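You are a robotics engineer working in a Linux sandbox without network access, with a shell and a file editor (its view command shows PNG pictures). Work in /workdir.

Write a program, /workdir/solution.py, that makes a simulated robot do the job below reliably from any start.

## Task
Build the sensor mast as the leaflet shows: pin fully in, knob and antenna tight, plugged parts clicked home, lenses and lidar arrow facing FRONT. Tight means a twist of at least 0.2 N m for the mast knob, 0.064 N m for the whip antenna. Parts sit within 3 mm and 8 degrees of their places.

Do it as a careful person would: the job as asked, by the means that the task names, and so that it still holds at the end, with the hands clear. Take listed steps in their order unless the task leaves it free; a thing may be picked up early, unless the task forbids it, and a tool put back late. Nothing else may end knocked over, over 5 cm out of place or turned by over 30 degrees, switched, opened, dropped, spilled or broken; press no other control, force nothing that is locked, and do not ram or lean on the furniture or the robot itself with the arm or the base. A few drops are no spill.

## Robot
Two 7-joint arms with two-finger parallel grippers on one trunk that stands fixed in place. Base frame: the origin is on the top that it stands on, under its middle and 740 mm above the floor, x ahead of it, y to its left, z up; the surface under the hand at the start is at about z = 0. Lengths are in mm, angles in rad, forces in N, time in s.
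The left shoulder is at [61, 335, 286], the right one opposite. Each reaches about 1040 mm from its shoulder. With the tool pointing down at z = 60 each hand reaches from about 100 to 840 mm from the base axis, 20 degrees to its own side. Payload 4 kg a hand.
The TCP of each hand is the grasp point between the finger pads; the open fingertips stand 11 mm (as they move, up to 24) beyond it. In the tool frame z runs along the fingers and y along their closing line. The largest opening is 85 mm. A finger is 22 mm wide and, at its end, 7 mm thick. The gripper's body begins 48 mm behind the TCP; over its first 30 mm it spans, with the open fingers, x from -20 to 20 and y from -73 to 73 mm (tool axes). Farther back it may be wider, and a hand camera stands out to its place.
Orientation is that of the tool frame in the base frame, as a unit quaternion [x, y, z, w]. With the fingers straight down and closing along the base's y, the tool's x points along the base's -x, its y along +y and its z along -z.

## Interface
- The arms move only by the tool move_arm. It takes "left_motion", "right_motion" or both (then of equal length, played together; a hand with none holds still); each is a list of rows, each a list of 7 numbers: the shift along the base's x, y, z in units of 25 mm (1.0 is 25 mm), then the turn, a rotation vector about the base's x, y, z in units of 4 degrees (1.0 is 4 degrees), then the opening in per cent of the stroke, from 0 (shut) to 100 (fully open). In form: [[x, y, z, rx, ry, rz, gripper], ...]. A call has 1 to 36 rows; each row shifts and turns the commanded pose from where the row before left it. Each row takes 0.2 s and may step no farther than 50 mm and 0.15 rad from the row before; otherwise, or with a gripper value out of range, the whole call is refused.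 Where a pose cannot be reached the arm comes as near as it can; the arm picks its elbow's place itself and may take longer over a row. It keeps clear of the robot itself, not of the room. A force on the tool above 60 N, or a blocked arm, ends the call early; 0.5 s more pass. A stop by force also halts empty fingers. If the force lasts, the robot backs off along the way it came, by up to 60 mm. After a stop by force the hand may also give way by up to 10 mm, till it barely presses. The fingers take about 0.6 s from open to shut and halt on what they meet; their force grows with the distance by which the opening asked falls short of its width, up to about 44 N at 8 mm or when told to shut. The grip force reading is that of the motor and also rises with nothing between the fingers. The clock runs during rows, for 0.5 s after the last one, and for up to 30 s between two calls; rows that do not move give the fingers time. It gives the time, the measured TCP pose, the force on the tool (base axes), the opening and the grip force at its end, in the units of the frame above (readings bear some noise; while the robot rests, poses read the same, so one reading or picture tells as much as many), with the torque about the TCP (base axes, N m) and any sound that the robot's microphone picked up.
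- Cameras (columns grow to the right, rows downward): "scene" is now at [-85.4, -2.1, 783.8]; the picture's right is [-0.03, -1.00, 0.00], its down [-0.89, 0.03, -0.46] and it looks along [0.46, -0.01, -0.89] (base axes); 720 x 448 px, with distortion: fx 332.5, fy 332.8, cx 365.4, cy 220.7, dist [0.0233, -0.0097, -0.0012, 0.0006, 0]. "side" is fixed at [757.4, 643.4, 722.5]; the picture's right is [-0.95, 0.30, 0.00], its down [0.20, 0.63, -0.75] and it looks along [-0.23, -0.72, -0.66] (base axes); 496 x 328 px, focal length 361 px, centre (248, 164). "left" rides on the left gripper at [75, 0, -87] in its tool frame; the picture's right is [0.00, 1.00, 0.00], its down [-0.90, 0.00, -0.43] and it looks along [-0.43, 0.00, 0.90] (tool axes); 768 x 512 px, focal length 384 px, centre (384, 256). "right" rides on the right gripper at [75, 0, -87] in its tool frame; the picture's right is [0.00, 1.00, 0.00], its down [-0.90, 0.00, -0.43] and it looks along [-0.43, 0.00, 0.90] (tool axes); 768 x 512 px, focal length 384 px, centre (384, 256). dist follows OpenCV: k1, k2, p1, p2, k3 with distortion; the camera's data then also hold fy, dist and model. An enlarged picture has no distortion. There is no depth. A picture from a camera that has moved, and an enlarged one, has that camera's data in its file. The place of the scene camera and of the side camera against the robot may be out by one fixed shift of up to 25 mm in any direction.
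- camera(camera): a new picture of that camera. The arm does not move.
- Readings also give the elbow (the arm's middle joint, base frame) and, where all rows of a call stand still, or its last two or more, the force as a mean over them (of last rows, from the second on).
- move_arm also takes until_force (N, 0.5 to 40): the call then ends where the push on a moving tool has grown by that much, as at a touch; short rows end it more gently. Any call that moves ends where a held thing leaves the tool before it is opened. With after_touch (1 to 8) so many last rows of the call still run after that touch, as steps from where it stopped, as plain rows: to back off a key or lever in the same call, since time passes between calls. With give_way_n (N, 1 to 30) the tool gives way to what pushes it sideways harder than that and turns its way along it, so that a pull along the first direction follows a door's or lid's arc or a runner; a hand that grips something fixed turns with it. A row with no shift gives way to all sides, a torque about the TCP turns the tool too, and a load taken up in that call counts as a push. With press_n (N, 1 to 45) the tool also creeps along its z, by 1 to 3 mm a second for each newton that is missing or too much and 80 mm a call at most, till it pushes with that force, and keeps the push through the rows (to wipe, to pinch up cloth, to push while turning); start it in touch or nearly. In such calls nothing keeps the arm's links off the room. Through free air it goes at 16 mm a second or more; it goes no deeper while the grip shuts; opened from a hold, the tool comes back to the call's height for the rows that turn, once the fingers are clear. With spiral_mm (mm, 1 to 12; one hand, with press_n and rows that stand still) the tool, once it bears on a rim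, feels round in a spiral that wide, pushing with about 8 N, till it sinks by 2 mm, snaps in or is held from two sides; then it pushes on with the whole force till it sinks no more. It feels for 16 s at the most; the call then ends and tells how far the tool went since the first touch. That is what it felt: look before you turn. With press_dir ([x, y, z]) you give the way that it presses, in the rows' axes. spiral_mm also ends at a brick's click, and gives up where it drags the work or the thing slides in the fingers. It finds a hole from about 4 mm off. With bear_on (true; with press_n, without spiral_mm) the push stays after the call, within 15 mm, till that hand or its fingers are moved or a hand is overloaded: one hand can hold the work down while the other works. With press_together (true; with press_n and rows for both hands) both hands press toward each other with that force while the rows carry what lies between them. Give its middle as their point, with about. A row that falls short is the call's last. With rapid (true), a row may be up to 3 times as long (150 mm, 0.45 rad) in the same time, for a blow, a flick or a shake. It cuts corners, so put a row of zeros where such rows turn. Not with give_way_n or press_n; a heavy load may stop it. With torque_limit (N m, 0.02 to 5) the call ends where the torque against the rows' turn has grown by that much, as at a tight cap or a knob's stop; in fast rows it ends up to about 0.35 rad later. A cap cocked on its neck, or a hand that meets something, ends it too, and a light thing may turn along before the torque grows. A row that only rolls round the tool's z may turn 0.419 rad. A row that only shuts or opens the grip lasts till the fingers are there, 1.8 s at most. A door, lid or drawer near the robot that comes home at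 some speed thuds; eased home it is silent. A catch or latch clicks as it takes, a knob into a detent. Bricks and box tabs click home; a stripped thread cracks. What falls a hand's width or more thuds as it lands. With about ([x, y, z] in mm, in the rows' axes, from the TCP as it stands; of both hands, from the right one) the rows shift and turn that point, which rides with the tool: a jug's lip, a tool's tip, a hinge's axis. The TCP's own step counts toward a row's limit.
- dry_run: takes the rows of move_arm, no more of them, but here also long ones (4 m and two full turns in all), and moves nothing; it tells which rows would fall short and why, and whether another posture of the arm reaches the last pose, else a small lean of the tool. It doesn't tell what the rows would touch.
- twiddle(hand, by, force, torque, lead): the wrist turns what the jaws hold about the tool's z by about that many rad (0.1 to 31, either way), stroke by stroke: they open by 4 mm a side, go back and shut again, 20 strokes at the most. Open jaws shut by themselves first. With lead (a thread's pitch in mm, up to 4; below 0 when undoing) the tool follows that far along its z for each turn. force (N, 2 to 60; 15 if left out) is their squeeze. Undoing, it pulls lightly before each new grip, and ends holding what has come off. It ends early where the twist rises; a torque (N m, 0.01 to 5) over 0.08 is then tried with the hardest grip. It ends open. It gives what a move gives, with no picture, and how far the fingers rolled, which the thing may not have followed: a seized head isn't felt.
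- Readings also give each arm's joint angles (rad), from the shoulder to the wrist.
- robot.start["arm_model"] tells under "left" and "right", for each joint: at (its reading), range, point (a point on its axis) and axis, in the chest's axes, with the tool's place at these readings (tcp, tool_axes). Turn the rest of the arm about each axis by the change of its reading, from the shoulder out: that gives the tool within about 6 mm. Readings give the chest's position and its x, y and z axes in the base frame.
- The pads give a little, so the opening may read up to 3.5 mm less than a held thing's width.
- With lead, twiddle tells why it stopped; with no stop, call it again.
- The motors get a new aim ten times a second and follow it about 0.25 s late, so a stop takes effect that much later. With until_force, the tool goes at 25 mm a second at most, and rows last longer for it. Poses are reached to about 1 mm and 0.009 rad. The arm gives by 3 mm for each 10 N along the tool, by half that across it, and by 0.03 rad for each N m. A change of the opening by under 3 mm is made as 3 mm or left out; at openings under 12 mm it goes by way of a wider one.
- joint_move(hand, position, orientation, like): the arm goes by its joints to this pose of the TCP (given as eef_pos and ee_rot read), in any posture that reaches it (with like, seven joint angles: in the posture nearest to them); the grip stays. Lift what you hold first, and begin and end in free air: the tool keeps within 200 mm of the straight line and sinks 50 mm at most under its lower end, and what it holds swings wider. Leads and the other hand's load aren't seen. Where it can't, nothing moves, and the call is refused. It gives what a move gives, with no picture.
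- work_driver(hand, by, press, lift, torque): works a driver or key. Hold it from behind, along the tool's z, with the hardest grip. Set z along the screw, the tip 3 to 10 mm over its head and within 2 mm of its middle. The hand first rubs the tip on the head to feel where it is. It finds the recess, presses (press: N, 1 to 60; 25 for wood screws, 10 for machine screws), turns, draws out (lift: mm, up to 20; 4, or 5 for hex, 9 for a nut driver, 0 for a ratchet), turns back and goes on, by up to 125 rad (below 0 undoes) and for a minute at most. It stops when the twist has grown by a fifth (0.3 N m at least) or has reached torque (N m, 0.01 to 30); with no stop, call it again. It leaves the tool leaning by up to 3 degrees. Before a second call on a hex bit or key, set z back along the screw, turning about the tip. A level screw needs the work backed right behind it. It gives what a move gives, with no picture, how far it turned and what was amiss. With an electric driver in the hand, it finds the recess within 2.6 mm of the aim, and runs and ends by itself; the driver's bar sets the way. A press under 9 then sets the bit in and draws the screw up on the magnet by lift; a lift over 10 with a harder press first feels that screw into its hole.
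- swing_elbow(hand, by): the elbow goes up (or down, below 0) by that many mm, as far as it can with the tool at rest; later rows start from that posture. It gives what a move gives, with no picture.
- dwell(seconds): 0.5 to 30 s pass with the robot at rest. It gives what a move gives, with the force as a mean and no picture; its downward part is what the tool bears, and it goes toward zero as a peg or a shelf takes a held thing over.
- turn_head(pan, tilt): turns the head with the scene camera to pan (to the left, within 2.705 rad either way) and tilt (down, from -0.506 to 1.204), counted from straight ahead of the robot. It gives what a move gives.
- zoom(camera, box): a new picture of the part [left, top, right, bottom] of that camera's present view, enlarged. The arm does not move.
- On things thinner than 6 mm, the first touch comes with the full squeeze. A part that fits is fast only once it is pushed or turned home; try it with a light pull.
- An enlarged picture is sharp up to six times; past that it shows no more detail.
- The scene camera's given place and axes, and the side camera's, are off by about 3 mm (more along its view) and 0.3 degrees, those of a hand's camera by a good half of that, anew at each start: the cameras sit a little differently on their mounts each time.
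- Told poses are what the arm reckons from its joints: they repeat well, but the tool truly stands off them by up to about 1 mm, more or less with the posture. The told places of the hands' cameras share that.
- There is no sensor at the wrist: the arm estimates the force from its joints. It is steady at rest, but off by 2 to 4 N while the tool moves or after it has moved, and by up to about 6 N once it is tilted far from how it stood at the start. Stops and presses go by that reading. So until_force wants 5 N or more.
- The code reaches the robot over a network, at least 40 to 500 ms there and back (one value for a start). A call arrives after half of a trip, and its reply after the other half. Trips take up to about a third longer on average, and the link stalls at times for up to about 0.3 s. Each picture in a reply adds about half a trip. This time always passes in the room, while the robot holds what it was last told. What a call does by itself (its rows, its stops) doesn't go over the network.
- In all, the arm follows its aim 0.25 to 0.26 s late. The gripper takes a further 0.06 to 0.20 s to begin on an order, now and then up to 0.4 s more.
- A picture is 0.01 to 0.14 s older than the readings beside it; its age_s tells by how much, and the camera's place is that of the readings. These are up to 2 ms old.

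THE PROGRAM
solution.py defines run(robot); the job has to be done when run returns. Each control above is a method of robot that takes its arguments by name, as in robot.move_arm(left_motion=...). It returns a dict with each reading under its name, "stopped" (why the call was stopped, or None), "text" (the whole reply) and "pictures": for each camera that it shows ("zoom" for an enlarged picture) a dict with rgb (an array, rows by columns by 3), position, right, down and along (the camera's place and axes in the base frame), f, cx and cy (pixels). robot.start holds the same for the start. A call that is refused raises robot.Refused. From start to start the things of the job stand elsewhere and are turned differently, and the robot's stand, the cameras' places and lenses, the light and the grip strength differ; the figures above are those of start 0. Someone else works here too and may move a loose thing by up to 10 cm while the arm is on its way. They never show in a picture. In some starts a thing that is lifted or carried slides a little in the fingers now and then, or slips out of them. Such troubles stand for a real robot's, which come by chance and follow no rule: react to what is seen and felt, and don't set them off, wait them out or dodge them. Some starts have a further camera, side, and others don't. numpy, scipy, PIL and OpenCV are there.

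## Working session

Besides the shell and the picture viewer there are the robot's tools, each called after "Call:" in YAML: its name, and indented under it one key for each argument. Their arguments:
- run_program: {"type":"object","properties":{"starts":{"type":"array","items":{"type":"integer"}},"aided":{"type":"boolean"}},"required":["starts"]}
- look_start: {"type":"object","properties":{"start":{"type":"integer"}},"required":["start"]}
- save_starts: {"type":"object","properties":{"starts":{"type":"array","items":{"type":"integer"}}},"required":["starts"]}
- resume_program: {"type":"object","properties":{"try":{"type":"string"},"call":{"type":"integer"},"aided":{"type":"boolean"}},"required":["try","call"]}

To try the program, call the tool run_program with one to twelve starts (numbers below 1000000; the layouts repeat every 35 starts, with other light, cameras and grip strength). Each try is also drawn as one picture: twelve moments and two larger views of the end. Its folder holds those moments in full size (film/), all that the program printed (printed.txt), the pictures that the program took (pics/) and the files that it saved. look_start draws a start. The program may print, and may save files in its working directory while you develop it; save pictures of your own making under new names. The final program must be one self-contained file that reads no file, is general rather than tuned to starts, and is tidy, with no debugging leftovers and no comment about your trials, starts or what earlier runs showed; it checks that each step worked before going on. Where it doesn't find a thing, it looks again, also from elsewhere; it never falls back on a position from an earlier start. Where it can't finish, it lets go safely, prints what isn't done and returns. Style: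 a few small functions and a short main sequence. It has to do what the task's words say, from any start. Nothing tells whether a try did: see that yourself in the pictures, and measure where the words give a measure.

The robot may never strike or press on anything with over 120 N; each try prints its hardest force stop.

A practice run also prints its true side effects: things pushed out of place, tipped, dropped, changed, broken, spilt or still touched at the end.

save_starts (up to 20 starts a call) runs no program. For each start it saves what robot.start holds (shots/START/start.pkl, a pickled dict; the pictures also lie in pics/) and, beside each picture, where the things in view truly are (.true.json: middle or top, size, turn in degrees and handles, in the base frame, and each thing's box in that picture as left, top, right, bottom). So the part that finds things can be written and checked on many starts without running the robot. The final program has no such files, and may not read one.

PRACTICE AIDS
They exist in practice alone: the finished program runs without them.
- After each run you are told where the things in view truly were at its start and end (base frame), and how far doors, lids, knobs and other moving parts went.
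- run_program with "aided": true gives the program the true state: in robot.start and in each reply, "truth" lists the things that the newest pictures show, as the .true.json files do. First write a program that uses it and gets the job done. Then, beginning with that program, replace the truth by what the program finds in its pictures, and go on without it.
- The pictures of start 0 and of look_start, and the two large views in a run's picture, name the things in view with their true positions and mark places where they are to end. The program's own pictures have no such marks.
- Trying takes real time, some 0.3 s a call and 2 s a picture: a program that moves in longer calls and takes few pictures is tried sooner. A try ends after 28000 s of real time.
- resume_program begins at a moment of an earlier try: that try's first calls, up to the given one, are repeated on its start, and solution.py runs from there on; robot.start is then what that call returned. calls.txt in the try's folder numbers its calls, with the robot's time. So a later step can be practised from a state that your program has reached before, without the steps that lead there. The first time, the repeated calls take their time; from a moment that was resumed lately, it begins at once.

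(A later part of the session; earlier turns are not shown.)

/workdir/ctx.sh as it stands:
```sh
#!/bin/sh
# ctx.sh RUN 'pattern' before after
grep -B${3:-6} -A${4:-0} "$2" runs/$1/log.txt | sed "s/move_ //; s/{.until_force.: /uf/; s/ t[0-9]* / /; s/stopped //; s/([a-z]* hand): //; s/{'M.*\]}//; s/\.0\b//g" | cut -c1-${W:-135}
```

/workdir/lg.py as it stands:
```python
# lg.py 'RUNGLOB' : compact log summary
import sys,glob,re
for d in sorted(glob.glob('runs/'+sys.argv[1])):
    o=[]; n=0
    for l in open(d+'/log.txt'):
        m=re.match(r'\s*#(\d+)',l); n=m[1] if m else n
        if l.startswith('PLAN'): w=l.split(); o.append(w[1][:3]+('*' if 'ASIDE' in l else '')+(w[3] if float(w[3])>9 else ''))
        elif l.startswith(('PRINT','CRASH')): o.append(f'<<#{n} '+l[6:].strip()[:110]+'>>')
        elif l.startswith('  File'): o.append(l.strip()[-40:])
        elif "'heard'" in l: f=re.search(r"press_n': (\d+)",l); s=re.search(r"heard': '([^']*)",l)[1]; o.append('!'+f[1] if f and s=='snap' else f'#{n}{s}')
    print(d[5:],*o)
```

```bash
cd /workdir; python lg.py '026_*' | sed 's/mas pin dec kno//; s/ !\?[0-9][0-9] / /g; s/<<#[0-9]* The sensor mast is built.>>/OK/' | cut -c1-420; ./ctx.sh 026_start59 'force on\|above\|blocked' 9 6 | cut -c1-170 | head -40
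```

```text
026_start59  ant #152thud <<#152 push on the pin: stopped (left hand): the force on the tool passed its limit at N (the readings are from af>> lid <<#166 lidar: the deck is not where it was>> lid bea rec lam* lam lam cam <<#374 camera: it slid in the fingers>> cam cam OK
026_start70 mas pin dec <<#80 deck: it slipped out of the fingers>> dec kno ant #160thud <<#160 antenna: it slipped out of the fingers>> antinf antinf antinf antinf <<#291 antenna: there is no room to grip it>> antinf <<#304 antenna: there is no room to grip it>> antinf antinf antinf antinf antinf antinf antinf antinf <<#413 antenna: no grip leads to its seat>> antinf antinf antinf <<#462 antenna: there is no room to
026_start71 mas pin dec <<#83 deck: the fingers met something on their way to it>> dec kno ant lid bea rec lam* lam lam* lam cam* cam cam OK
026_start73  ant lid bea <<#210 beacon: it slipped out of the fingers>> bea rec lam lam* lam cam cam OK
026_start74  ant lid bea rec lam* lam <<#288 lamp: it no longer lies where it was>> lam* lam lam* lam cam cam OK
026_start75 * kno ant lid bea* bea rec lam lam*11.9 lam* lam cam cam OK
026_start77  ant lid bea rec <<#235 receiver: it slipped out of the fingers>> rec lam lam cam #359thud <<#359 camera: it slipped out of the fingers>> cam cam OK
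026_start78 mas pin <<#59 pin: it slipped out of the fingers>> pin dec kno ant lid bea*9.1 bea <<#256 beacon: the deck is not where it was>> bea rec lam*11.9 lam* lam lam cam cam OK
026_start79 * kno ant lid bea*9.5 bea rec lam* lam lam cam #427thud <<#427 camera: it slipped out of the fingers>> cam cam OK
026_start80  ant lid bea*12.7 bea* bea rec lam lam cam* cam cam OK
026_start82  <<#104 knob: it no longer lies where it was>> kno* kno ant lid bea rec lam lam* lam* lam cam cam OK
026_start83  ant lid bea rec lam* lam lam* lam cam cam OK
   fit57 sight_host deck m0.73 n227 d [1.8 -0.1 0.5] [0.1 -0.1 -1.3] mid [482.1 -0.6 111.1] tilt [0]
   fit58 check_seated antenna m0.81 n1 d [-0 -0 1.6] [-0 -0 -0.3] mid [442.5 87.7 153.6] tilt [0]
  #150 l [0 0 0]  p [440.3 87.8 208.3] F [2 0 -1] w 6.7  
  #151 l joint   p [530.5 53.7 257.9] F [-4 13 16] w 6.7  
    TRUTH square mast [530 -11 103] 72 20
    TRUTH lock pin [530 -1 63] 68 106
    TRUTH sensor deck [523 -16 134] 72 20
    TRUTH mast knob [541 -28 156] 83 20
    TRUTH mast foot [521 2 60] 73 18
  #152 l joint   p [558.7 56.1 255.5] F [2 0 -2] w 0 the force on the tool passed its limit at 72 N (the readings are from after the st
    TRUTH square mast [534 17 82] 59 2
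    TRUTH lock pin [546 11 42] 58 91
    TRUTH sensor deck [522 24 111] 58 2
    TRUTH mast knob [533 16 138] 70 2
    TRUTH whip antenna [532 119 156] 30 2
    TRUTH mast foot [536 18 36] 59 0
PRINT push on the pin: the force on the tool passed its limit at 72 N (the readings are from after the stop); the commanded pose is now
  #153 l joint   p [433.9 169.1 173.9] F [1 -0 0] w 0  {'stops so far': '1, the hardest at 72 N'}
  #155 l joint   p [420.9 246.5 173.4] F [2 -2 1] w 0  {'stops so far': '1, the hardest at 72 N'}
   fit59 settle lidar m0.77 n747 d [-0 -0 -0] [-0 -0 -0] mid [389.4 199.1 35.7] tilt [22]
   fit61 inspect lidar m0.77 n1 d [-0.5 -1.6 -0.2] [-0.9 0.1 0.6] mid [389.4 199.1 35.7] tilt [22]
PLAN lidar cost 0.8 left  w 48 tilts 11 30 tip [2 -4 9] cpu 2.6
  #157 l [0 0 0]  p [420.9 246.1 173.4] F [2 -2 1] w 56.3  {'M': [2.14, -1.83, 0.88], 'stops so far': '1, the hardest at 72 N'}
```

```bash
cd /workdir && wc -l src/*.py && cat src/g_hand.py src/h_bench.py
```

```text
   87 src/a_geom.py
  133 src/b_shape.py
  159 src/c_kit.py
   68 src/d_chain.py
  138 src/e_fit.py
  157 src/f_sight.py
  292 src/g_hand.py
  197 src/h_bench.py
  196 src/i_plan.py
  324 src/j_job.py
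 1751 total
# ------------------------------------------------------------------ the robot's hands

PRESS_DEPTH = 0.7  # mm for each N by which a press leaves the commanded pose beyond the tool


class Trouble(Exception):
    """A step did not go as planned."""


class NoWay(Trouble):
    """An arm has no free way to its goal."""


class Refusal(Trouble):
    """The robot refused a call."""


def clearance(obstacles, points, within=30, table=True):
    """How far points (any array of them) lie from the table and the obstacles."""
    flat = points.reshape(-1, 3)
    out, low, high = np.minimum(flat[:, 2] + (0 if table else np.inf), within), flat.min(0), flat.max(0)
    for shape, at in obstacles:
        middle = carry(at, shape.middle[None])
        if length(middle - np.clip(middle, low, high))[0] < shape.radius + within:
            out = np.minimum(out, shape.distance(carry(inverse(at), flat), within))
    return out.reshape(points.shape[:-1])


@lru_cache(64)
def gripper_points(opening):
    """Points on the gripper, and the extra room that each of them wants."""
    y, z = opening / 2, tip(opening)
    lines = [(3, (0, 6.5), [0]), (8, (0, 6.5), [0.3]), (10.7, (0, 6.5), range(3, 35, 5)), (8, [13.5], range(8, 35, 6))]
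    ends = [(a * x, b * (y + out), z - back) for x, outs, backs in lines
            for a, b, out, back in itertools.product((-1, 1), (-1, 1), outs, backs)]
    points = np.vstack([ends, fingers(opening).corners[-64:], fingers(opening).skin[::2], PALM.skin[::2],
                        PALM.corners[::2]])
    return points, np.clip((z - 20 - points[:, 2]) / 8, 0, 8)


class Hand:
    """One arm with its gripper and camera."""

    def __init__(self, robot, name, readings):
        self.robot, self.name, self.readings = robot, name, readings
        chest = pose(np.transpose(readings["chest axes"]), readings["chest position"])
        self.chain = Chain(readings["arm_model"][name], chest)
        self.shoulder = self.chain.points[1]
        self.mount = MOUNT
        aside = over(380, np.sign(self.shoulder[1]) * 570, 430) @ turn(Z, np.arange(0, 360, 30)) @ turn(Y, 180)
        rests = self.chain.postures(aside)[0]
        self.rest = rests[np.argmin(self.chain.strain(rests) + 0.2 * np.abs(rests[:, [2, 4, 6]]).sum(1))]
        self.aim, self.opening = self.tool, FULL_OPENING  # as they were last commanded
        self.load = None  # the part that it holds
        self.held = None  # that part's pose in the tool
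        self.clicked = False  # whether a click was heard since the fingers last moved

    def read(self, what):
        return np.array(self.readings[f"{self.name}_{what}"], float)

    @property
    def tool(self):
        return pose(Rotation.from_quat(self.read("ee_rot")).as_matrix(), self.read("eef_pos"))

    @property
    def angles(self):
        return self.read("joint angles")

    @property
    def width(self):
        return float(self.read("grip_width"))

    @property
    def parked(self):
        return np.abs(self.angles - self.rest).max() < 0.15

    @property
    def load_at(self):
        return self.tool @ self.held

    def body(self, angles=None):
        """The arm and gripper as obstacles."""
        tool, joints, _ = (a[0] for a in self.chain.forward(np.array([self.angles if angles is None else angles])))
        ball = 58 * unit(np.array([way for way in itertools.product((-1, 0, 1), repeat=3) if any(way)], float))
        links = [(WHITE, ConvexHull(np.vstack([joints[a] + ball, joints[b] + ball])))
                 for a, b in ((1, 3), (3, 5), (5, 6))]
        return [(Shape(links, spacing=150), np.eye(4)), (PALM, tool), (fingers(round(self.width)), tool)]

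    def arm_room(self, obstacles, angles):
        joints = self.chain.forward(angles)[1]
        spine = np.concatenate([np.linspace(joints[:, a], joints[:, b], count, axis=1)
                                for a, b, count in ((2, 3, 5), (3, 5, 8), (5, 6, 5))], axis=1)
        return (clearance(obstacles, spine, 90) - np.r_[[56] * 14, 50, 44, 40, 40]).min(1)

    def room(self, obstacles, angles):
        """How near the arm, its gripper and its load come to anything in each posture."""
        points, extra = gripper_points(round(self.width))
        if self.load:
            skin = carry(self.held, self.load.kind.shape.rough.skin)
            points, extra = np.vstack([points, skin]), np.r_[extra, np.zeros(len(skin))]
        hand_room = (clearance(obstacles, carry(self.chain.forward(angles)[0], points)) - extra).min(1)
        return np.minimum(hand_room, self.arm_room(obstacles, angles))

    def room_after(self, obstacles, steps):
        """The room after each of some shifts of the tool; none where it is out of reach."""
        angles, reached = self.chain.solve(shift(steps) @ self.tool, np.tile(self.angles, (len(steps), 1)))
        return reached * self.room(obstacles, angles)

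    def call(self, control, **arguments):
        try:
            reply, width = getattr(self.robot, control)(**arguments), self.width
        except self.robot.Refused as refusal:
            raise Refusal(str(refusal)) from None
        self.readings.update(reply)
        self.clicked |= any(sound in (reply.get("heard") or "") for sound in ("snap", "click"))
        if "press_n" in arguments:
            self.aim = shift(PRESS_DEPTH * arguments["press_n"] * np.array(arguments["press_dir"])) @ self.tool
        elif reply["stopped"]:
            self.aim = self.tool
        if self.load and self.width < 3:
            self.load.at, self.load = None, None
            raise Trouble("it slipped out of the fingers")
        if self.load and (abs(self.width - width) > 3 or "left the tool" in (reply["stopped"] or "")):
            raise Trouble("it slid in the fingers")
        return reply

    def glide(self, step, stride=25, rest=0, **options):
        """Shifts (and turns) the tool straight by `step`, `stride` mm a row, then stands for `rest` rows."""
        step = np.r_[step, 0, 0, 0][:6]
        count = min(36 - rest, int(np.ceil(max(length(step[:3]) / stride, length(step[3:]) / 0.12, 1))))
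        percent = float(np.clip(100 * self.opening / FULL_OPENING, 0, 100))
        row = (step / count / np.repeat([25, 4 * DEG], 3)).tolist()
        rows = [row + [percent]] * count + [[0] * 6 + [percent]] * rest
        self.aim = nudge(self.aim, step)
        return self.call("move_arm", **{f"{self.name}_motion": rows}, **options)

    def glide_to(self, tool, stride=25, **options):
        reply = self.glide(gap(self.aim, tool), stride, **options)
        if not options and length(gap(self.tool, tool)[:3]) > 5:
            raise NoWay(f"the {self.name} arm falls short of its aim")
        return reply

    def withdraw(self, step, stride):
        """Shifts the tool out of touch by `step`, counted from where it truly is."""
        if length(gap(self.aim, self.tool)[:3]) > 3:
            self.glide(gap(self.aim, self.tool)[:3], 45)
        self.glide(step, stride)
        self.aim = self.tool

    def grip(self, opening):
        self.opening = opening
        self.glide(np.zeros(3))
        self.clicked = False

    def twiddle(self, by, **options):
        reply = self.call("twiddle", hand=self.name, by=by, **options)
        self.aim, self.opening = self.tool, self.width if by > 0 else 0
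        return reply

    def swing(self, angles):
        """Goes to a posture by the joints; a refused move is made in halves, a short one as a glide."""
        tool, before = self.chain.forward(angles[None])[0][0], self.aim
        try:
            self.aim = tool
            reply = self.call("joint_move", hand=self.name, position=place(tool).tolist(), like=angles.tolist(),
                              orientation=Rotation.from_matrix(tool[:3, :3]).as_quat().tolist())
        except Refusal:
            self.aim = before
            if np.abs(angles - self.angles).max() > 0.4 and length(gap(before, tool) / np.repeat([40, 0.2], 3)) > 1:
                self.swing((self.angles + angles) / 2)
                return self.swing(angles)
            reply = self.glide_to(tool)
        if reply["stopped"]:
            raise Trouble(reply["stopped"])

    def look(self, screens=(), point=None, size=None):
        """A view from the hand's camera: all of it, or `size` mm around a point."""
        if point is None:
            picture = self.robot.camera(camera=self.name)["pictures"][self.name]
        else:
            whole = self.robot.start["pictures"][self.name]
            frame = np.array(whole["rgb"].shape[1::-1], float)
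            *across, depth = place(inverse(self.tool @ self.mount) @ shift(point))
            half = frame / 2 * np.clip(size * whole["f"] / depth / frame[1], 1 / 6, 0.98)
            middle = np.array(across) * whole["f"] / depth + [whole["cx"], whole["cy"]]
            middle = np.clip(middle, half + 1, frame - half - 1)
            box = np.r_[middle - half, middle + half].tolist()
            picture = self.robot.zoom(camera=self.name, box=box)["pictures"]["zoom"]
        axes = Rotation.from_matrix(np.transpose([picture[axis] for axis in ("right", "down", "along")])).as_matrix()
        tool = pose(axes @ MOUNT[:3, :3].T, self.read("eef_pos"))
        return View(picture, tool @ self.mount, [(fingers(round(self.width)), tool), *screens], self)

    def calibrate(self):
        """Finds where the camera truly sits on the gripper, from how it sees the open pads."""
        pictures = (self.robot.start["pictures"], self.robot.camera(camera=self.name)["pictures"])
        shape, views = Shape(pads(self.width)), [View(some[self.name], MOUNT) for some in pictures]
        fits = [fit(shape, guess, views, 1.5, (3, 3, 3, 1e-4, 1e-4, 1e-4))
                for guess in shift(2.5 * np.vstack([0 * X, np.eye(3), -np.eye(3)]))]
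        self.mount = inverse(max(fits, key=lambda found: found[1].mean())[0]) @ MOUNT


def dense(postures):
    return np.vstack([np.linspace(a, b, int(np.abs((b - a) * [3, 3, 2, 2, 1, 1, 0.5]).max() / 0.07) + 2)
                      for a, b in zip(postures, postures[1:])])


def ways(hand, goal):
    """Lists of postures that lead to the goal, the lowest and straightest first."""
    start = hand.angles
    here, there = place(hand.chain.forward(np.array([start, goal]))[0])
    if not hand.load:
        yield np.array([start, goal])
    legs = int(max(length(there - here) / 260, np.abs(goal - start)[:6].max())) + 1
    swerves = [0 * X, *turn(Z, np.arange(0, 360, 45))[:, :3, 0] * 60]
    for swerve, lift, ends in itertools.product(swerves, (0, 40, 90, 160, 260), ((), (0,), (1,), (0, 1))):
        share = np.sort(np.r_[np.arange(1, legs + (legs == 1 and lift > 0)) / max(legs, 2), ends])[:, None]
        middle = start + share * (goal - start)
        if len(share):
            tools = hand.chain.forward(middle)[0]
            tools[:, :3, 3] = here + share * (there - here) + swerve
            tools[:, 2, 3] = max(here[2], there[2]) + lift
            middle = np.clip(hand.chain.solve(tools, middle)[0], hand.chain.low + 0.1, hand.chain.high - 0.1)
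        yield np.vstack([start, middle, goal])


def way_to_rest(hand, angles, free):
    """Postures that lead out of a tight place to the arm's rest, found by short random steps."""
    dice, tree = np.random.default_rng(0), [angles[None]]
    for _ in range(300):
        way = tree[dice.integers(len(tree) * 2 // 3, len(tree))]
        step = dice.normal([8, 0, 25, 0, 0, 0], [30, 30, 20, 0.15, 0.15, 0.3]) * dice.uniform(0.3, 1.3)
        onward, reached = hand.chain.solve(nudge(hand.chain.forward(way[-1:])[0], step), way[-1:])
        if reached[0] and free([way[-1], onward[0]]):
            tree.append(np.vstack([way, onward]))
            if free([onward[0], hand.rest]):
                return np.vstack([tree[-1], np.linspace(onward[0], hand.rest, 5)[1:]])
    raise NoWay(f"no free way for the {hand.name} arm")


def route(hand, goal, obstacles):
    """Postures that lead to the goal; only near its ends may the way be as tight as they are."""
    ends = np.array([hand.angles, goal])
    places, rooms = place(hand.chain.forward(ends)[0]), hand.room(obstacles, ends)

    def free(way):
        postures = dense(way)
        away = length(place(hand.chain.forward(postures)[0])[:, None] - places)
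        wanted = (rooms - 2 + away / 20 + np.clip(-rooms, 0, away / 5)).min(1)
        return np.all(hand.room(obstacles, postures) > np.minimum(wanted, 14))

    for way in filter(free, ways(hand, goal)):
        return way
    way = [*way_to_rest(hand, hand.angles, free), *way_to_rest(hand, goal, free)[-2::-1]]
    for first, posture in enumerate(way):
        del way[first + 1:next((n for n in range(len(way) - 1, first, -1) if free([posture, way[n]])), 0)]
    return way


def travel(hand, goal, obstacles):
    """Goes to a posture, in legs so short that the robot does not choose a path of its own for them."""
    for here, there in itertools.pairwise(route(hand, goal, obstacles)):
        for angles in np.linspace(here, there, int(np.abs(there - here)[:6].max()) + 2)[1:]:
            if np.abs(angles - hand.angles).max() > 0.015:
                hand.swing(angles)


def viewpoints(hand, point, distance, sights, obstacles):
    """Free postures, the handiest first, from which the camera sees the point along one of the sights."""
    if not len(sights):
        return
    ray = [20 / distance - 0.42, 0, 0.91]  # in the tool; it passes clear of the fingertips
    upright = [Rotation.align_vectors([sight], [ray])[0].as_matrix() for sight in sights]
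    spins = np.array([turn(sight, np.arange(0, 360, 30))[:, :3, :3] @ base for sight, base in zip(sights, upright)])
    tools = pose(spins, point - distance * sights[:, None] - spins @ place(hand.mount)).reshape(-1, 4, 4)
    angles, _ = hand.chain.postures(tools)
    if len(angles):
        angles = angles[np.argsort(hand.chain.strain(angles) + 0.7 * np.abs(angles - hand.angles).max(1))]
        for batch in np.array_split(angles, len(angles) // 40 + 1):
            yield from batch[hand.room(obstacles, batch) > 20]


def open_sights(point, sights, obstacles):
    """The lines of sight to a point that nothing stands in."""
    return sights[clearance(obstacles, point - sights[:, None] * np.arange(70, 300, 15)[:, None]).min(1) > 18]


def cone(*tilts):
    """Lines of sight that lean from straight down by the given angles, all round."""
    return np.array([(turn(Z, heading) @ turn(Y, tilt))[:3, :3] @ -Z
                     for tilt in tilts for heading in range(0, 360, 45 if tilt else 360)])


# ------------------------------------------------------------------ what lies where

@dataclass(eq=False)
class Part:
    kind: Kind
    at: np.ndarray = None  # None while its place is not known
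    host: object = None  # the part to which it is fitted
    home: bool = False  # whether it is fully in its seat

    @property
    def middle(self):
        return place(self.at @ shift(self.kind.shape.middle))


class Bench:
    """The two hands, and all that they have seen of the table."""

    UNSEEN = [(Shape([prism(MAT, 0, 280, 1500, 1500)], spacing=900), np.eye(4))]

    def __init__(self, robot):
        readings = dict(robot.start)
        self.hands = [Hand(robot, name, readings) for name in ("right", "left")]
        self.parts = [Part(kind) for kind in KINDS.values() for name, _, _ in STEPS if name == kind.name]
        self.foot = Part(Kind("foot", FOOT, (GREY,), 60, 1, [], ()))
        self.kit = self.leaflet = None
        self.doubted = {name: [] for name in KINDS}  # places where a close look found no such part
        self.shunned = []  # tool poses of moves that went wrong

    def loose(self, name=None):
        return [part for part in self.parts if not part.host and name in (None, part.kind.name)]

    def part(self, name):
        return next(part for part in (self.foot, *self.parts) if part.kind.name == name)

    def move(self, part, at):
        """Notes a part's new pose; what is fitted to it goes along."""
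        change, part.at = at @ inverse(part.at), at
        for other in self.parts:
            if other.host is part:
                self.move(other, change @ other.at)

    def things(self, but=None):
        loads = [hand.load for hand in self.hands]
        things = [(part.kind.shape, part.at) for part in (self.foot, *self.parts) if part not in (but, *loads)]
        return [(shape, at) for shape, at in [(TRUNK, np.eye(4)), (LEAFLET, self.leaflet), *things] if at is not None]

    def other(self, hand):
        return self.hands[hand is self.hands[0]]

    def obstacles(self, but=None):
        return self.things(but) + [(shape, self.kit) for shape in (BOARD, RESTS) if self.kit is not None]

    def nearest_hands(self, point):
        return sorted(self.hands, key=lambda hand: abs(length((point - hand.shoulder)[:2]) - 430) + 90 * hand.parked)

    def go(self, hand, goal, more=()):
        """Takes a hand to a posture, with the other one out of its way."""
        other = self.other(hand)
        for mover, to in [(other, other.rest)] * (not other.parked) + [(hand, goal)]:
            clear_of = [thing for thing in more if mover.room([thing], mover.angles[None]) > 0]
            travel(mover, to, self.obstacles() + self.other(mover).body() + clear_of)

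    def face(self, hands, point, distance, choices, more=()):
        """Turns a camera on the point, along a sight of the first choice that serves, and gives its hand."""
        for hand, sights in itertools.product(hands, choices):
            obstacles = self.obstacles() + self.other(hand).body(self.other(hand).rest) + list(more)
            for goal in itertools.islice(viewpoints(hand, point, distance, sights, obstacles), 4):
                with contextlib.suppress(NoWay):
                    self.go(hand, goal, more)
                    return hand
        raise NoWay("no hand can look there")

    def overviews(self, points):
        """Views from high up of those points that a hand can face."""
        views = []
        for point in sorted(points, key=lambda point: self.nearest_hands(point)[0].parked):
            with contextlib.suppress(NoWay):
                hand = self.face(self.nearest_hands(point), point, 530, [cone(0, 15)], self.UNSEEN)
                views.append(hand.look([(TRUNK, np.eye(4)), *self.other(hand).body()]))
        return views


SURVEYS = [np.array([[330, -20, 0], [110, 60, 0], [-110, 60, 0], [-330, -20, 0.0]]),
           grid([400, 0, -400], [-120, 140]).reshape(-1, 3)]


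def level(at):
    return over(*place(at)[:2]) @ turn(Z, np.arctan2(at[1, 0], at[0, 0]) / DEG)


def find_kit(bench):
    """Finds the foot with its FRONT, and the board; gives the views that it took."""
    views = []
    for places in (grid([480], [-230, 230]), grid([300, 650], [-330, 0, 330])):
        views += bench.overviews(places.reshape(-1, 3))
        rough = find_standing(FOOT_ON_BOARD, views, 30)[0] @ turn(Z, [0, 90, 180, 270])
        foot, match = best_fit(FOOT, rough, views, reach=4, doubt=ON_TABLE)
        if match > CLEAR_MATCH:
            bench.foot.at = level(foot)
            bench.kit = fit(BOARD, level(foot), views, 4, ON_TABLE)[0]
            return views
    raise Trouble("the mast foot is not to be seen")


def find_leaflet(bench, views):
    """Notes where the leaflet stands, and tells whether it is clearly seen."""
    for view in views:
        view.reset([(BOARD, bench.kit)] + [(part.kind.shape, part.at) for part in bench.parts if part.host])
    known = [] if bench.leaflet is None else [bench.leaflet]
    at, match = best_fit(LEAFLET, [*known, *find_standing(LEAFLET, views, 60)[:6]], views, reach=8, doubt=ON_TABLE)
    if match > CLEAR_MATCH or not known:
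        bench.leaflet = at
    return match > CLEAR_MATCH


def follow_kit(bench, views):
    """Follows the board and the foot if they have been pushed."""
    for view in views:
        view.reset([(LEAFLET, bench.leaflet)])
    bench.kit = find_again(BOARD, bench.kit, views, 8)
    top = bench.foot if bench.loose("deck") else bench.part("deck")
    bench.move(bench.foot, find_again(top.kind.shape, top.at, views, 4) @ inverse(top.at) @ bench.foot.at)


def take_stock(bench, views, thorough):
    """Finds roughly where each loose part lies; if thorough, also on the foot and on the deck."""
    known = [(LABEL, bench.kit), (LEAFLET_SHADE, bench.leaflet), (TRUNK_SHADE, np.eye(4))]
    for part in bench.loose():
        part.at = None
    for open_tops in ((), (FOOT, DECK, LEAFLET_SHADE))[:1 + thorough]:
        for view in views:
            view.reset([(shape, at) for shape, at in known + bench.things() if shape not in open_tops])
        for part in [part for name in KINDS for part in bench.loose(name)]:
            if part.at is None:
                part.at = locate(part.kind, views, bench.kit, bench.doubted[part.kind.name], bool(open_tops))
                for view in views if part.at is not None else ():
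                    view.blank(part.kind.shape, part.at)


def survey(bench, thorough=False):
    """Looks the table over anew, and from further places while a part is missing."""
    views = []
    for places in SURVEYS:
        views += bench.overviews(carry(bench.kit, places))
        leaflet_seen = find_leaflet(bench, views)
        follow_kit(bench, views)
        take_stock(bench, views, places is SURVEYS[-1])
        if leaflet_seen and not thorough and all(part.at is not None for part in bench.parts):
            break
    return views


def close_views(bench, part, toward=-Z):
    """Two enlarged views of a part: one about along `toward`, and one from as far from that as can be had."""
    point, size, screens = part.middle, 2 * part.kind.shape.radius + 55, bench.things(part)
    sights = open_sights(point, cone(27, 36), screens)
    distance = 200 + size / 2.5
    hand = bench.face(bench.nearest_hands(point), point, distance, [sights[sights @ toward > 0.3], sights, cone(0, 14)])
    first = hand.look(screens, point, size)
    sights = np.vstack([sights, cone(0, 14)])
    apart = np.arccos(np.minimum(sights @ unit(point - place(first.camera)), 1)) / DEG
    hand = bench.face([hand, bench.other(hand)], point, distance, [sights[apart > some] for some in (48, 25)])
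    return [first, hand.look(screens, point, size)]


def aim_cameras(bench, views):
    """Finds how each camera is turned on its mount, from near and far views of the level foot."""
    foot, links = bench.foot.at, []
    for view, own in zip(views, np.eye(len(views))):
        tool = view.camera @ inverse(view.hand.mount)
        swing = -np.vstack([np.cross(tool[:3, :3].T, place(foot) - place(tool)).T, tool[:3, :3]])
        links.append(np.c_[np.eye(6), np.kron([view.hand is hand for hand in bench.hands], swing),
                           np.kron(own, np.eye(6))])
    doubt = np.r_[5, 5, 0.3, 1e-5, 1e-5, 0.02, [2e-3] * 6, ([0.2] * 3 + [4e-4] * 3) * len(views)]
    unknowns = adjust(FOOT, foot, views, links, doubt, 3)[0]
    bench.foot.at = nudge(foot, unknowns[:6])
    for hand, spin in zip(bench.hands, unknowns[6:12].reshape(2, 3)):
        hand.mount = pose(Rotation.from_rotvec(spin).as_matrix()) @ hand.mount


def inspect(bench, part):
    """Finds the exact pose of a loose part; where it is not as last seen, the table is searched again."""
    doubted = bench.doubted[part.kind.name]
    for search_round, toward in enumerate((-Z, X, Y, -Y)):
        if search_round:
            survey(bench, thorough=search_round > 1)
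        if part.at is None:
            doubted.clear()
            continue
        at, match = recognise(part.kind, part.at, close_views(bench, part, toward))
        if match > GOOD_MATCH:
            part.at = at
            return
        doubted.append(place(part.at))
    raise Trouble("it is not to be found")
```

```bash
cd /workdir && cat src/j_job.py
```

```text
# ------------------------------------------------------------------ handling the parts

def look_at(hand, shape, at, screens):
    return hand.look(screens, place(at @ shift(shape.middle)), 2 * shape.radius + 36)


def pick(bench, part, move):
    """Takes the part, after a last look at it."""
    hand, shape = move.hand, part.kind.shape
    hand.grip(move.width + PLAY)
    bench.go(hand, move.approach)
    view = look_at(hand, shape, part.at, bench.things(part))
    at, matches = fit(shape, part.at, [view], 2, (1.5, 1.5, 0.1, 0.005, 0.005, 0.02))
    if view.sees(carry(part.at, shape.rough.skin)).mean() < 0.5:
        at = part.at
    elif matches.mean() < 0.75 * GOOD_MATCH:
        raise Trouble("it no longer lies where it was")
    part.at = at @ move.twin
    hand.glide_to(part.at @ move.grip @ shift(-35 * Z))
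    hand.glide_to(part.at @ move.grip, 5, until_force=14)
    if length(gap(hand.tool, part.at @ move.grip)[:3]) > 3:
        raise Trouble("the fingers met something on their way to it")
    hand.grip(0)
    missed = move.width - hand.width - 0.5  # more than nothing where a pad has passed by a peg or a lens
    if not -3 < missed < (14 if move.aside and part.kind.flat_sides else 3):
        raise Trouble("the fingers did not close on it as planned")
    off = place(inverse(hand.tool) @ part.at @ move.grip)
    off[1] = (missed > 3) * np.copysign(missed / 2, -place(inverse(move.grip) @ shift(part.kind.heart))[1])
    hand.load, hand.held = part, shift(off) @ inverse(move.grip)
    if hand.glide(LIFT * Z, 5, until_force=20)["stopped"]:
        let_go(hand)
        raise Trouble("it does not come free")


def sight_load(hand, screens):
    """Finds how the load sits between the pads. One picture tells little about its distance from the
    camera, so that is left as it was, unless the load has plainly sagged or swung."""
    shape, tool = hand.load.kind.shape, hand.tool
    view = look_at(hand, shape, hand.load_at, screens)
    sight, fall = tool @ turn(Y, [-36, np.arctan2(-tool[2, 0], -tool[2, 2]) / DEG])
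    at, matches = fit(shape, hand.load_at, [view], 1.5, (2, 0.5, 0.1, 0.005, 0.01, 0.02), sight[:3, :3])
    swings = tool @ shift(10 * Z) @ turn(Y, [0, -6, 6, -13, 13]) @ shift(-10 * Z) @ hand.held
    slid, match = best_fit(shape, product(shift(np.outer(np.arange(0, 25, 4), fall[:3, 2])), swings), [view],
                           reach=1.5, doubt=(0.1, 0.5, 2, 0.01, 0.06, 0.03), axes=fall[:3, :3])
    if max(match, matches.mean()) < GOOD_MATCH:
        raise Trouble("it does not sit in the fingers as it should")
    plainly = match > 1.15 * matches.mean() or length(gap(hand.load_at, at)[:3]) > 2 and match > matches.mean()
    hand.held = inverse(tool) @ (slid if plainly else at)


def let_go(hand):
    if hand.load:
        hand.load.at, hand.load = hand.load_at, None
    if not hand.opening:
        hand.grip(hand.width + PLAY)
    hand.withdraw(-BACK_OFF * hand.tool[:3, 2], 14)


def set_down(hand, target):
    """Lowers the load until it touches, however low it hangs, and lets go."""
    if not hand.glide_to(shift(12 * Z) @ target @ inverse(hand.held), 3, until_force=9)["stopped"]:
        hand.glide(-20 * Z, 1.5, until_force=7)
    let_go(hand)


def put_back(bench, hand):
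    """Sets a load that may have slid down on bare board, or else where it was taken."""
    part, held = hand.load, hand.held
    poses, hold = np.vstack([part.at[None], free_rests(bench, part)]), (inverse(held)[None], np.r_[hand.width], np.r_[0])
    rests = Station(bench, part, poses, hold, (LIFT + SAG) * Z)
    swing = length(gap(hand.load_at, poses)[:, 3:5])
    costs = rests.costs[hand][:, 0] + swing + 5 * (np.arange(len(poses)) == 0)
    if hand.room_after(bench.obstacles(), [SAG * Z]) > 5:
        hand.glide(SAG * Z, 5, until_force=15)
        hand.held = inverse(hand.tool) @ shift(-SAG * Z) @ hand.load_at
    for best in np.argsort(costs)[:min(6, np.isfinite(costs).sum())]:
        with contextlib.suppress(NoWay):
            bench.go(hand, rests.arrival(hand, best, 0))
            hand.held = held
            return set_down(hand, poses[best])
    hand.glide(-hand.tool[2, 3] * Z, 3, until_force=7)
    let_go(hand)


def shove(bench, part):
    """Pushes a part that leaves no room for a grip into the open."""
    move, step = plan_shove(bench, part)
    hand = move.hand
    hand.grip(0)
    bench.go(hand, move.approach)
    if not hand.glide_to(move.target @ move.grip, 5, until_force=9)["stopped"]:
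        hand.glide(step, 3, until_force=9)
        part.at = shift(step - 7 * unit(step)) @ part.at
    hand.withdraw(-3 * unit(step) - BACK_OFF * hand.tool[:3, 2], 8)


def clear_hands(bench):
    """Sets down what a hand still holds, and draws it back into free air."""
    for hand in bench.hands * 3:
        with contextlib.suppress(Trouble):
            if hand.load:
                put_back(bench, hand)
            elif not hand.opening and hand.width > 3 or hand.room(bench.obstacles(), hand.angles[None]) < 6:
                let_go(hand)


# ------------------------------------------------------------------ fitting the parts

ENTERED = 5.3  # a load that stops within so many mm of its seat has passed the mouth


def peek(bench, hand, host):
    """Shifts the hand aside until its camera sees the host past the load."""
    offsets = grid(*[np.arange(-160, 161, 40)] * 2).reshape(-1, 3)
    view, points = hand.look([(hand.load.kind.shape, hand.load_at)]), carry(host.at, host.kind.shape.rough.skin)
    seen = np.array([view.sees(points - offset).mean() for offset in offsets])
    free = hand.room_after(bench.obstacles(), offsets) > 10
    hand.glide(offsets[np.argmax(free * seen - length(offsets) / 400)], 15)


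def sight_host(bench, hand, host):
    """Finds the foot or the deck anew, as this hand's camera sees it."""
    view = hand.look(bench.things(host) + ([(hand.load.kind.shape, hand.load_at)] if hand.load else []))
    at, matches = fit(host.kind.shape, host.at, [view], 2.5, (1.5, 1.5, 0.7, 0.003, 0.003, 0.02))
    if matches.mean() < GOOD_MATCH:
        raise Trouble(f"the {host.kind.name} is not where it was")
    bench.move(host, at)


def line_up(bench, hand, host, seat):
    """Brings the load to just outside its seat."""
    hover = hand.aim
    if hand.load.kind.shape is DECK:
        peek(bench, hand, host)
    sight_host(bench, hand, host)
    if hand.aim is not hover:
        hand.glide_to(hover, 15)
    sight_load(hand, bench.things())
    kind, tool = hand.load.kind, host.at @ seat @ inverse(hand.held)
    askew = kind.pitch and length(carry(hand.held, np.outer([0, 25], Z))[:, :2]).max() > 2
    if askew or clearance(bench.obstacles(), carry(tool, gripper_points(round(hand.width))[0])).min() < -1:
        raise Trouble("it has slid too far in the fingers")
    hand.glide_to(host.at @ seat @ shift((kind.depth + 5) * Z) @ inverse(hand.held), 6)


def press(hand, way, force, **options):
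    return hand.glide(0 * Z, rest=9, press_n=force, press_dir=unit(way).tolist(), **options)


def enter(bench, hand, host, seat):
    """Feeds the load into its seat, and tells how far it still stands out. Where it is blocked at the
    mouth, it draws back, looks again and feels round."""
    kind = hand.load.kind
    for tries, lift in enumerate((0, 0, 1.5, -1.5) if kind.shape is PIN else (0, 0, 0)):
        line_up(bench, hand, host, shift(lift * Z) @ seat)
        home = host.at @ shift(lift * Z) @ seat
        hand.glide_to(home @ shift(-1.5 * Z) @ inverse(hand.held), 3, until_force=9)
        if tries and kind.shape is not PIN and place(inverse(home) @ hand.load_at)[2] > ENTERED:
            press(hand, -Z, 10, spiral_mm=4)
        short = place(inverse(home) @ hand.load_at)[2]
        if kind.shape is PIN and 3.5 < short < 32:
            return short
        if hand.clicked or abs(short) < ENTERED:
            return 0
        hand.withdraw((kind.depth + HOVER - short) * home[:3, 2], 8)
    raise Trouble("it does not enter its seat")


def click_home(bench, hand, part, forces):
    """Presses harder and harder until the plug clicks, leaning a little inward so that the foot stays down."""
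    height, inward = hand.tool[2, 3], place(bench.foot.at) - 900 * Z - place(part.at)
    for force in forces:
        if hand.clicked or hand.tool[2, 3] < height - 10:
            break
        press(hand, inward, force, give_way_n=2)
    part.home = hand.clicked


def screw_on(hand, home):
    """Sets the load on its stud and turns it tight; if it binds too soon, it is undone again."""
    part, kind, rolled, stop = hand.load, hand.load.kind, 0, None
    hand.glide(-home[:3, 2] * 12, 2, until_force=7)
    hand.load, part.at = None, home
    while not stop and rolled < 2 * kind.run_down + 10:
        reply = hand.twiddle(30, torque=kind.torque, lead=kind.pitch)
        rolled, stop = rolled + reply["fingers rolled"], reply["stopped"]
    if "twist" not in (stop or ""):
        raise Trouble("it does not come tight")
    if rolled < kind.run_down / 2:
        hand.twiddle(-rolled - 4, lead=-kind.pitch)
        raise Trouble("it binds before it is down")


def seat_load(bench, hand, host, seat):
    """Screws or plugs the load in, as far as the grip allows, and tells how far it then stands out."""
    part = hand.load
    if part.kind.pitch:
        line_up(bench, hand, host, seat)
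        screw_on(hand, host.at @ seat)
    short = enter(bench, hand, host, seat) if hand.load else 0
    part.at, part.home = host.at @ seat, not short
    if part.kind.clicks:
        click_home(bench, hand, part, (12, 20))
    elif hand.load and part.kind.shape is not PIN:
        press(hand, -Z, 12)
    return short


def check_seated(bench, hand, part, host, seat):
    """Looks whether the part sits in its seat, in doubt also from other sides."""
    if part.kind.shape is not DECK:
        with contextlib.suppress(Trouble):
            sight_host(bench, hand, host)
    shape, part.at = part.kind.shape, host.at @ seat
    for again in (False, True):
        views = close_views(bench, part) if again else [look_at(hand, shape, part.at, bench.things(part))]
        at, match = best_fit(shape, part.at @ shift(np.outer([0, 3, 6], Z)), views, reach=1 + again,
                             axes=part.at[:3, :3], doubt=(0.2 + again, 0.2 + again, 3, 0.01, 0.01, 0.03))
        if match > 0.75 * GOOD_MATCH and place(inverse(part.at) @ at)[2] < 4:
            return
    raise Trouble("it is not to be seen in its seat")


def fingertip_push(bench, part):
    """Pushes a fitted part fully home with the shut fingertips; to a level one they swing in from the wrist."""
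    swing = np.cross(part.at[:3, 2], Z)
    way_out = np.r_[part.at[:3, 2] * (HOVER + 40 * length(swing)), 0.22 * swing]
    holds = touches(part.kind.shape.corners[:, 2].max(), 10 if part.kind.clicks else 90)
    station = Station(bench, part, part.at[None] @ shift(3 * length(swing) * Z), holds, way_out, back_off=0)
    move = best_move(part, station, station)
    if move.hand is None:
        raise Trouble("no hand can reach its top")
    hand = move.hand
    bench.shunned.append(part.at @ move.grip)
    hand.grip(0)
    bench.go(hand, move.arrival)
    if part.kind.clicks:
        sight_host(bench, hand, part.host)
    hand.glide_to(part.at @ shift(9 * Z) @ move.grip, 5, until_force=9)
    hand.glide_to(part.at @ shift(-4 * Z) @ move.grip, 1, until_force=8)
    part.home = place(inverse(part.at) @ hand.tool @ inverse(move.grip))[2] < 4
    if part.kind.clicks:
        click_home(bench, hand, part, (20, 27, 33, 39, 45, 45))
    hand.withdraw(way_out, 8)
    if not part.home:
        raise Trouble("it does not go fully home")


def advance(bench, part, host, seats):
    """Moves a part into one of the seats, or to where it can be gripped better."""
    inspect(bench, part)
    move = plan(bench, part, host.at @ seats)
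    if move.hand is None:
        return shove(bench, part)
    hand, seat = move.hand, inverse(host.at) @ move.target
    bench.shunned += [part.at @ move.twin @ move.grip, move.target @ move.grip]
    pick(bench, part, move)
    bench.go(hand, move.arrival)
    if move.aside:
        sight_load(hand, bench.things())
        return set_down(hand, move.target)
    short = seat_load(bench, hand, host, seat)
    let_go(hand)
    check_seated(bench, hand, part, host, seat @ shift(short * Z))
    part.host, part.at = host, host.at @ seat


# ------------------------------------------------------------------ the job

def install(bench, name):
    """Fits a loose part of the kind into one of its free seats."""
    part = bench.loose(name)[0]
    bench.parts.append(bench.parts.pop(bench.parts.index(part)))  # after a failure its twin goes first
    host = bench.part(next(host for kind, host, _ in STEPS if kind == name))
    taken = [place(inverse(host.at) @ other.at) for other in bench.parts if other.host is host]
    seats = [seat for kind, _, seat in STEPS if kind == name and all(length(place(seat) - at) > 5 for at in taken)]
    for _ in range(8):
        advance(bench, part, host, np.array(seats))
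        if part.host:
            return part
    raise Trouble("no grip leads to its seat")


def persist(bench, what, step, subject, tries):
    """Tries a step several times; after each trouble the hands are cleared and the table is looked over."""
    bench.shunned.clear()
    for again in range(tries):
        try:
            if again:
                survey(bench)
            return step(bench, subject)
        except Trouble as trouble:
            print(f"{what}: {trouble}")
            clear_hands(bench)
    raise Trouble(f"gave up on the {what}")


def look_round(bench):
    for hand in bench.hands:
        hand.glide((400 - hand.tool[2, 3]) * Z, 40)
        hand.calibrate()
    aim_cameras(bench, find_kit(bench) + survey(bench) + close_views(bench, bench.foot))


def run(robot):
    bench = Bench(robot)
    try:
        look_round(bench)
        for name, _, _ in STEPS:
            part = persist(bench, name, install, name, 6)
            if not part.home:
                persist(bench, f"push on the {name}", fingertip_push, part, 3)
            if name in ("knob", "antenna", "receiver"):  # the pin creeps out as the mast is rocked
                with contextlib.suppress(Trouble):
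                    persist(bench, "push on the pin", fingertip_push, bench.part("pin"), 1)
        persist(bench, "last push on the pin", fingertip_push, bench.part("pin"), 3)
        print("The sensor mast is built.")
    except Trouble as trouble:
        print(f"Not finished: {trouble}. Still loose: {[part.kind.name for part in bench.loose()]}")
    for hand in bench.hands:
        with contextlib.suppress(Trouble):
            travel(hand, hand.rest, bench.obstacles() + bench.other(hand).body())
```

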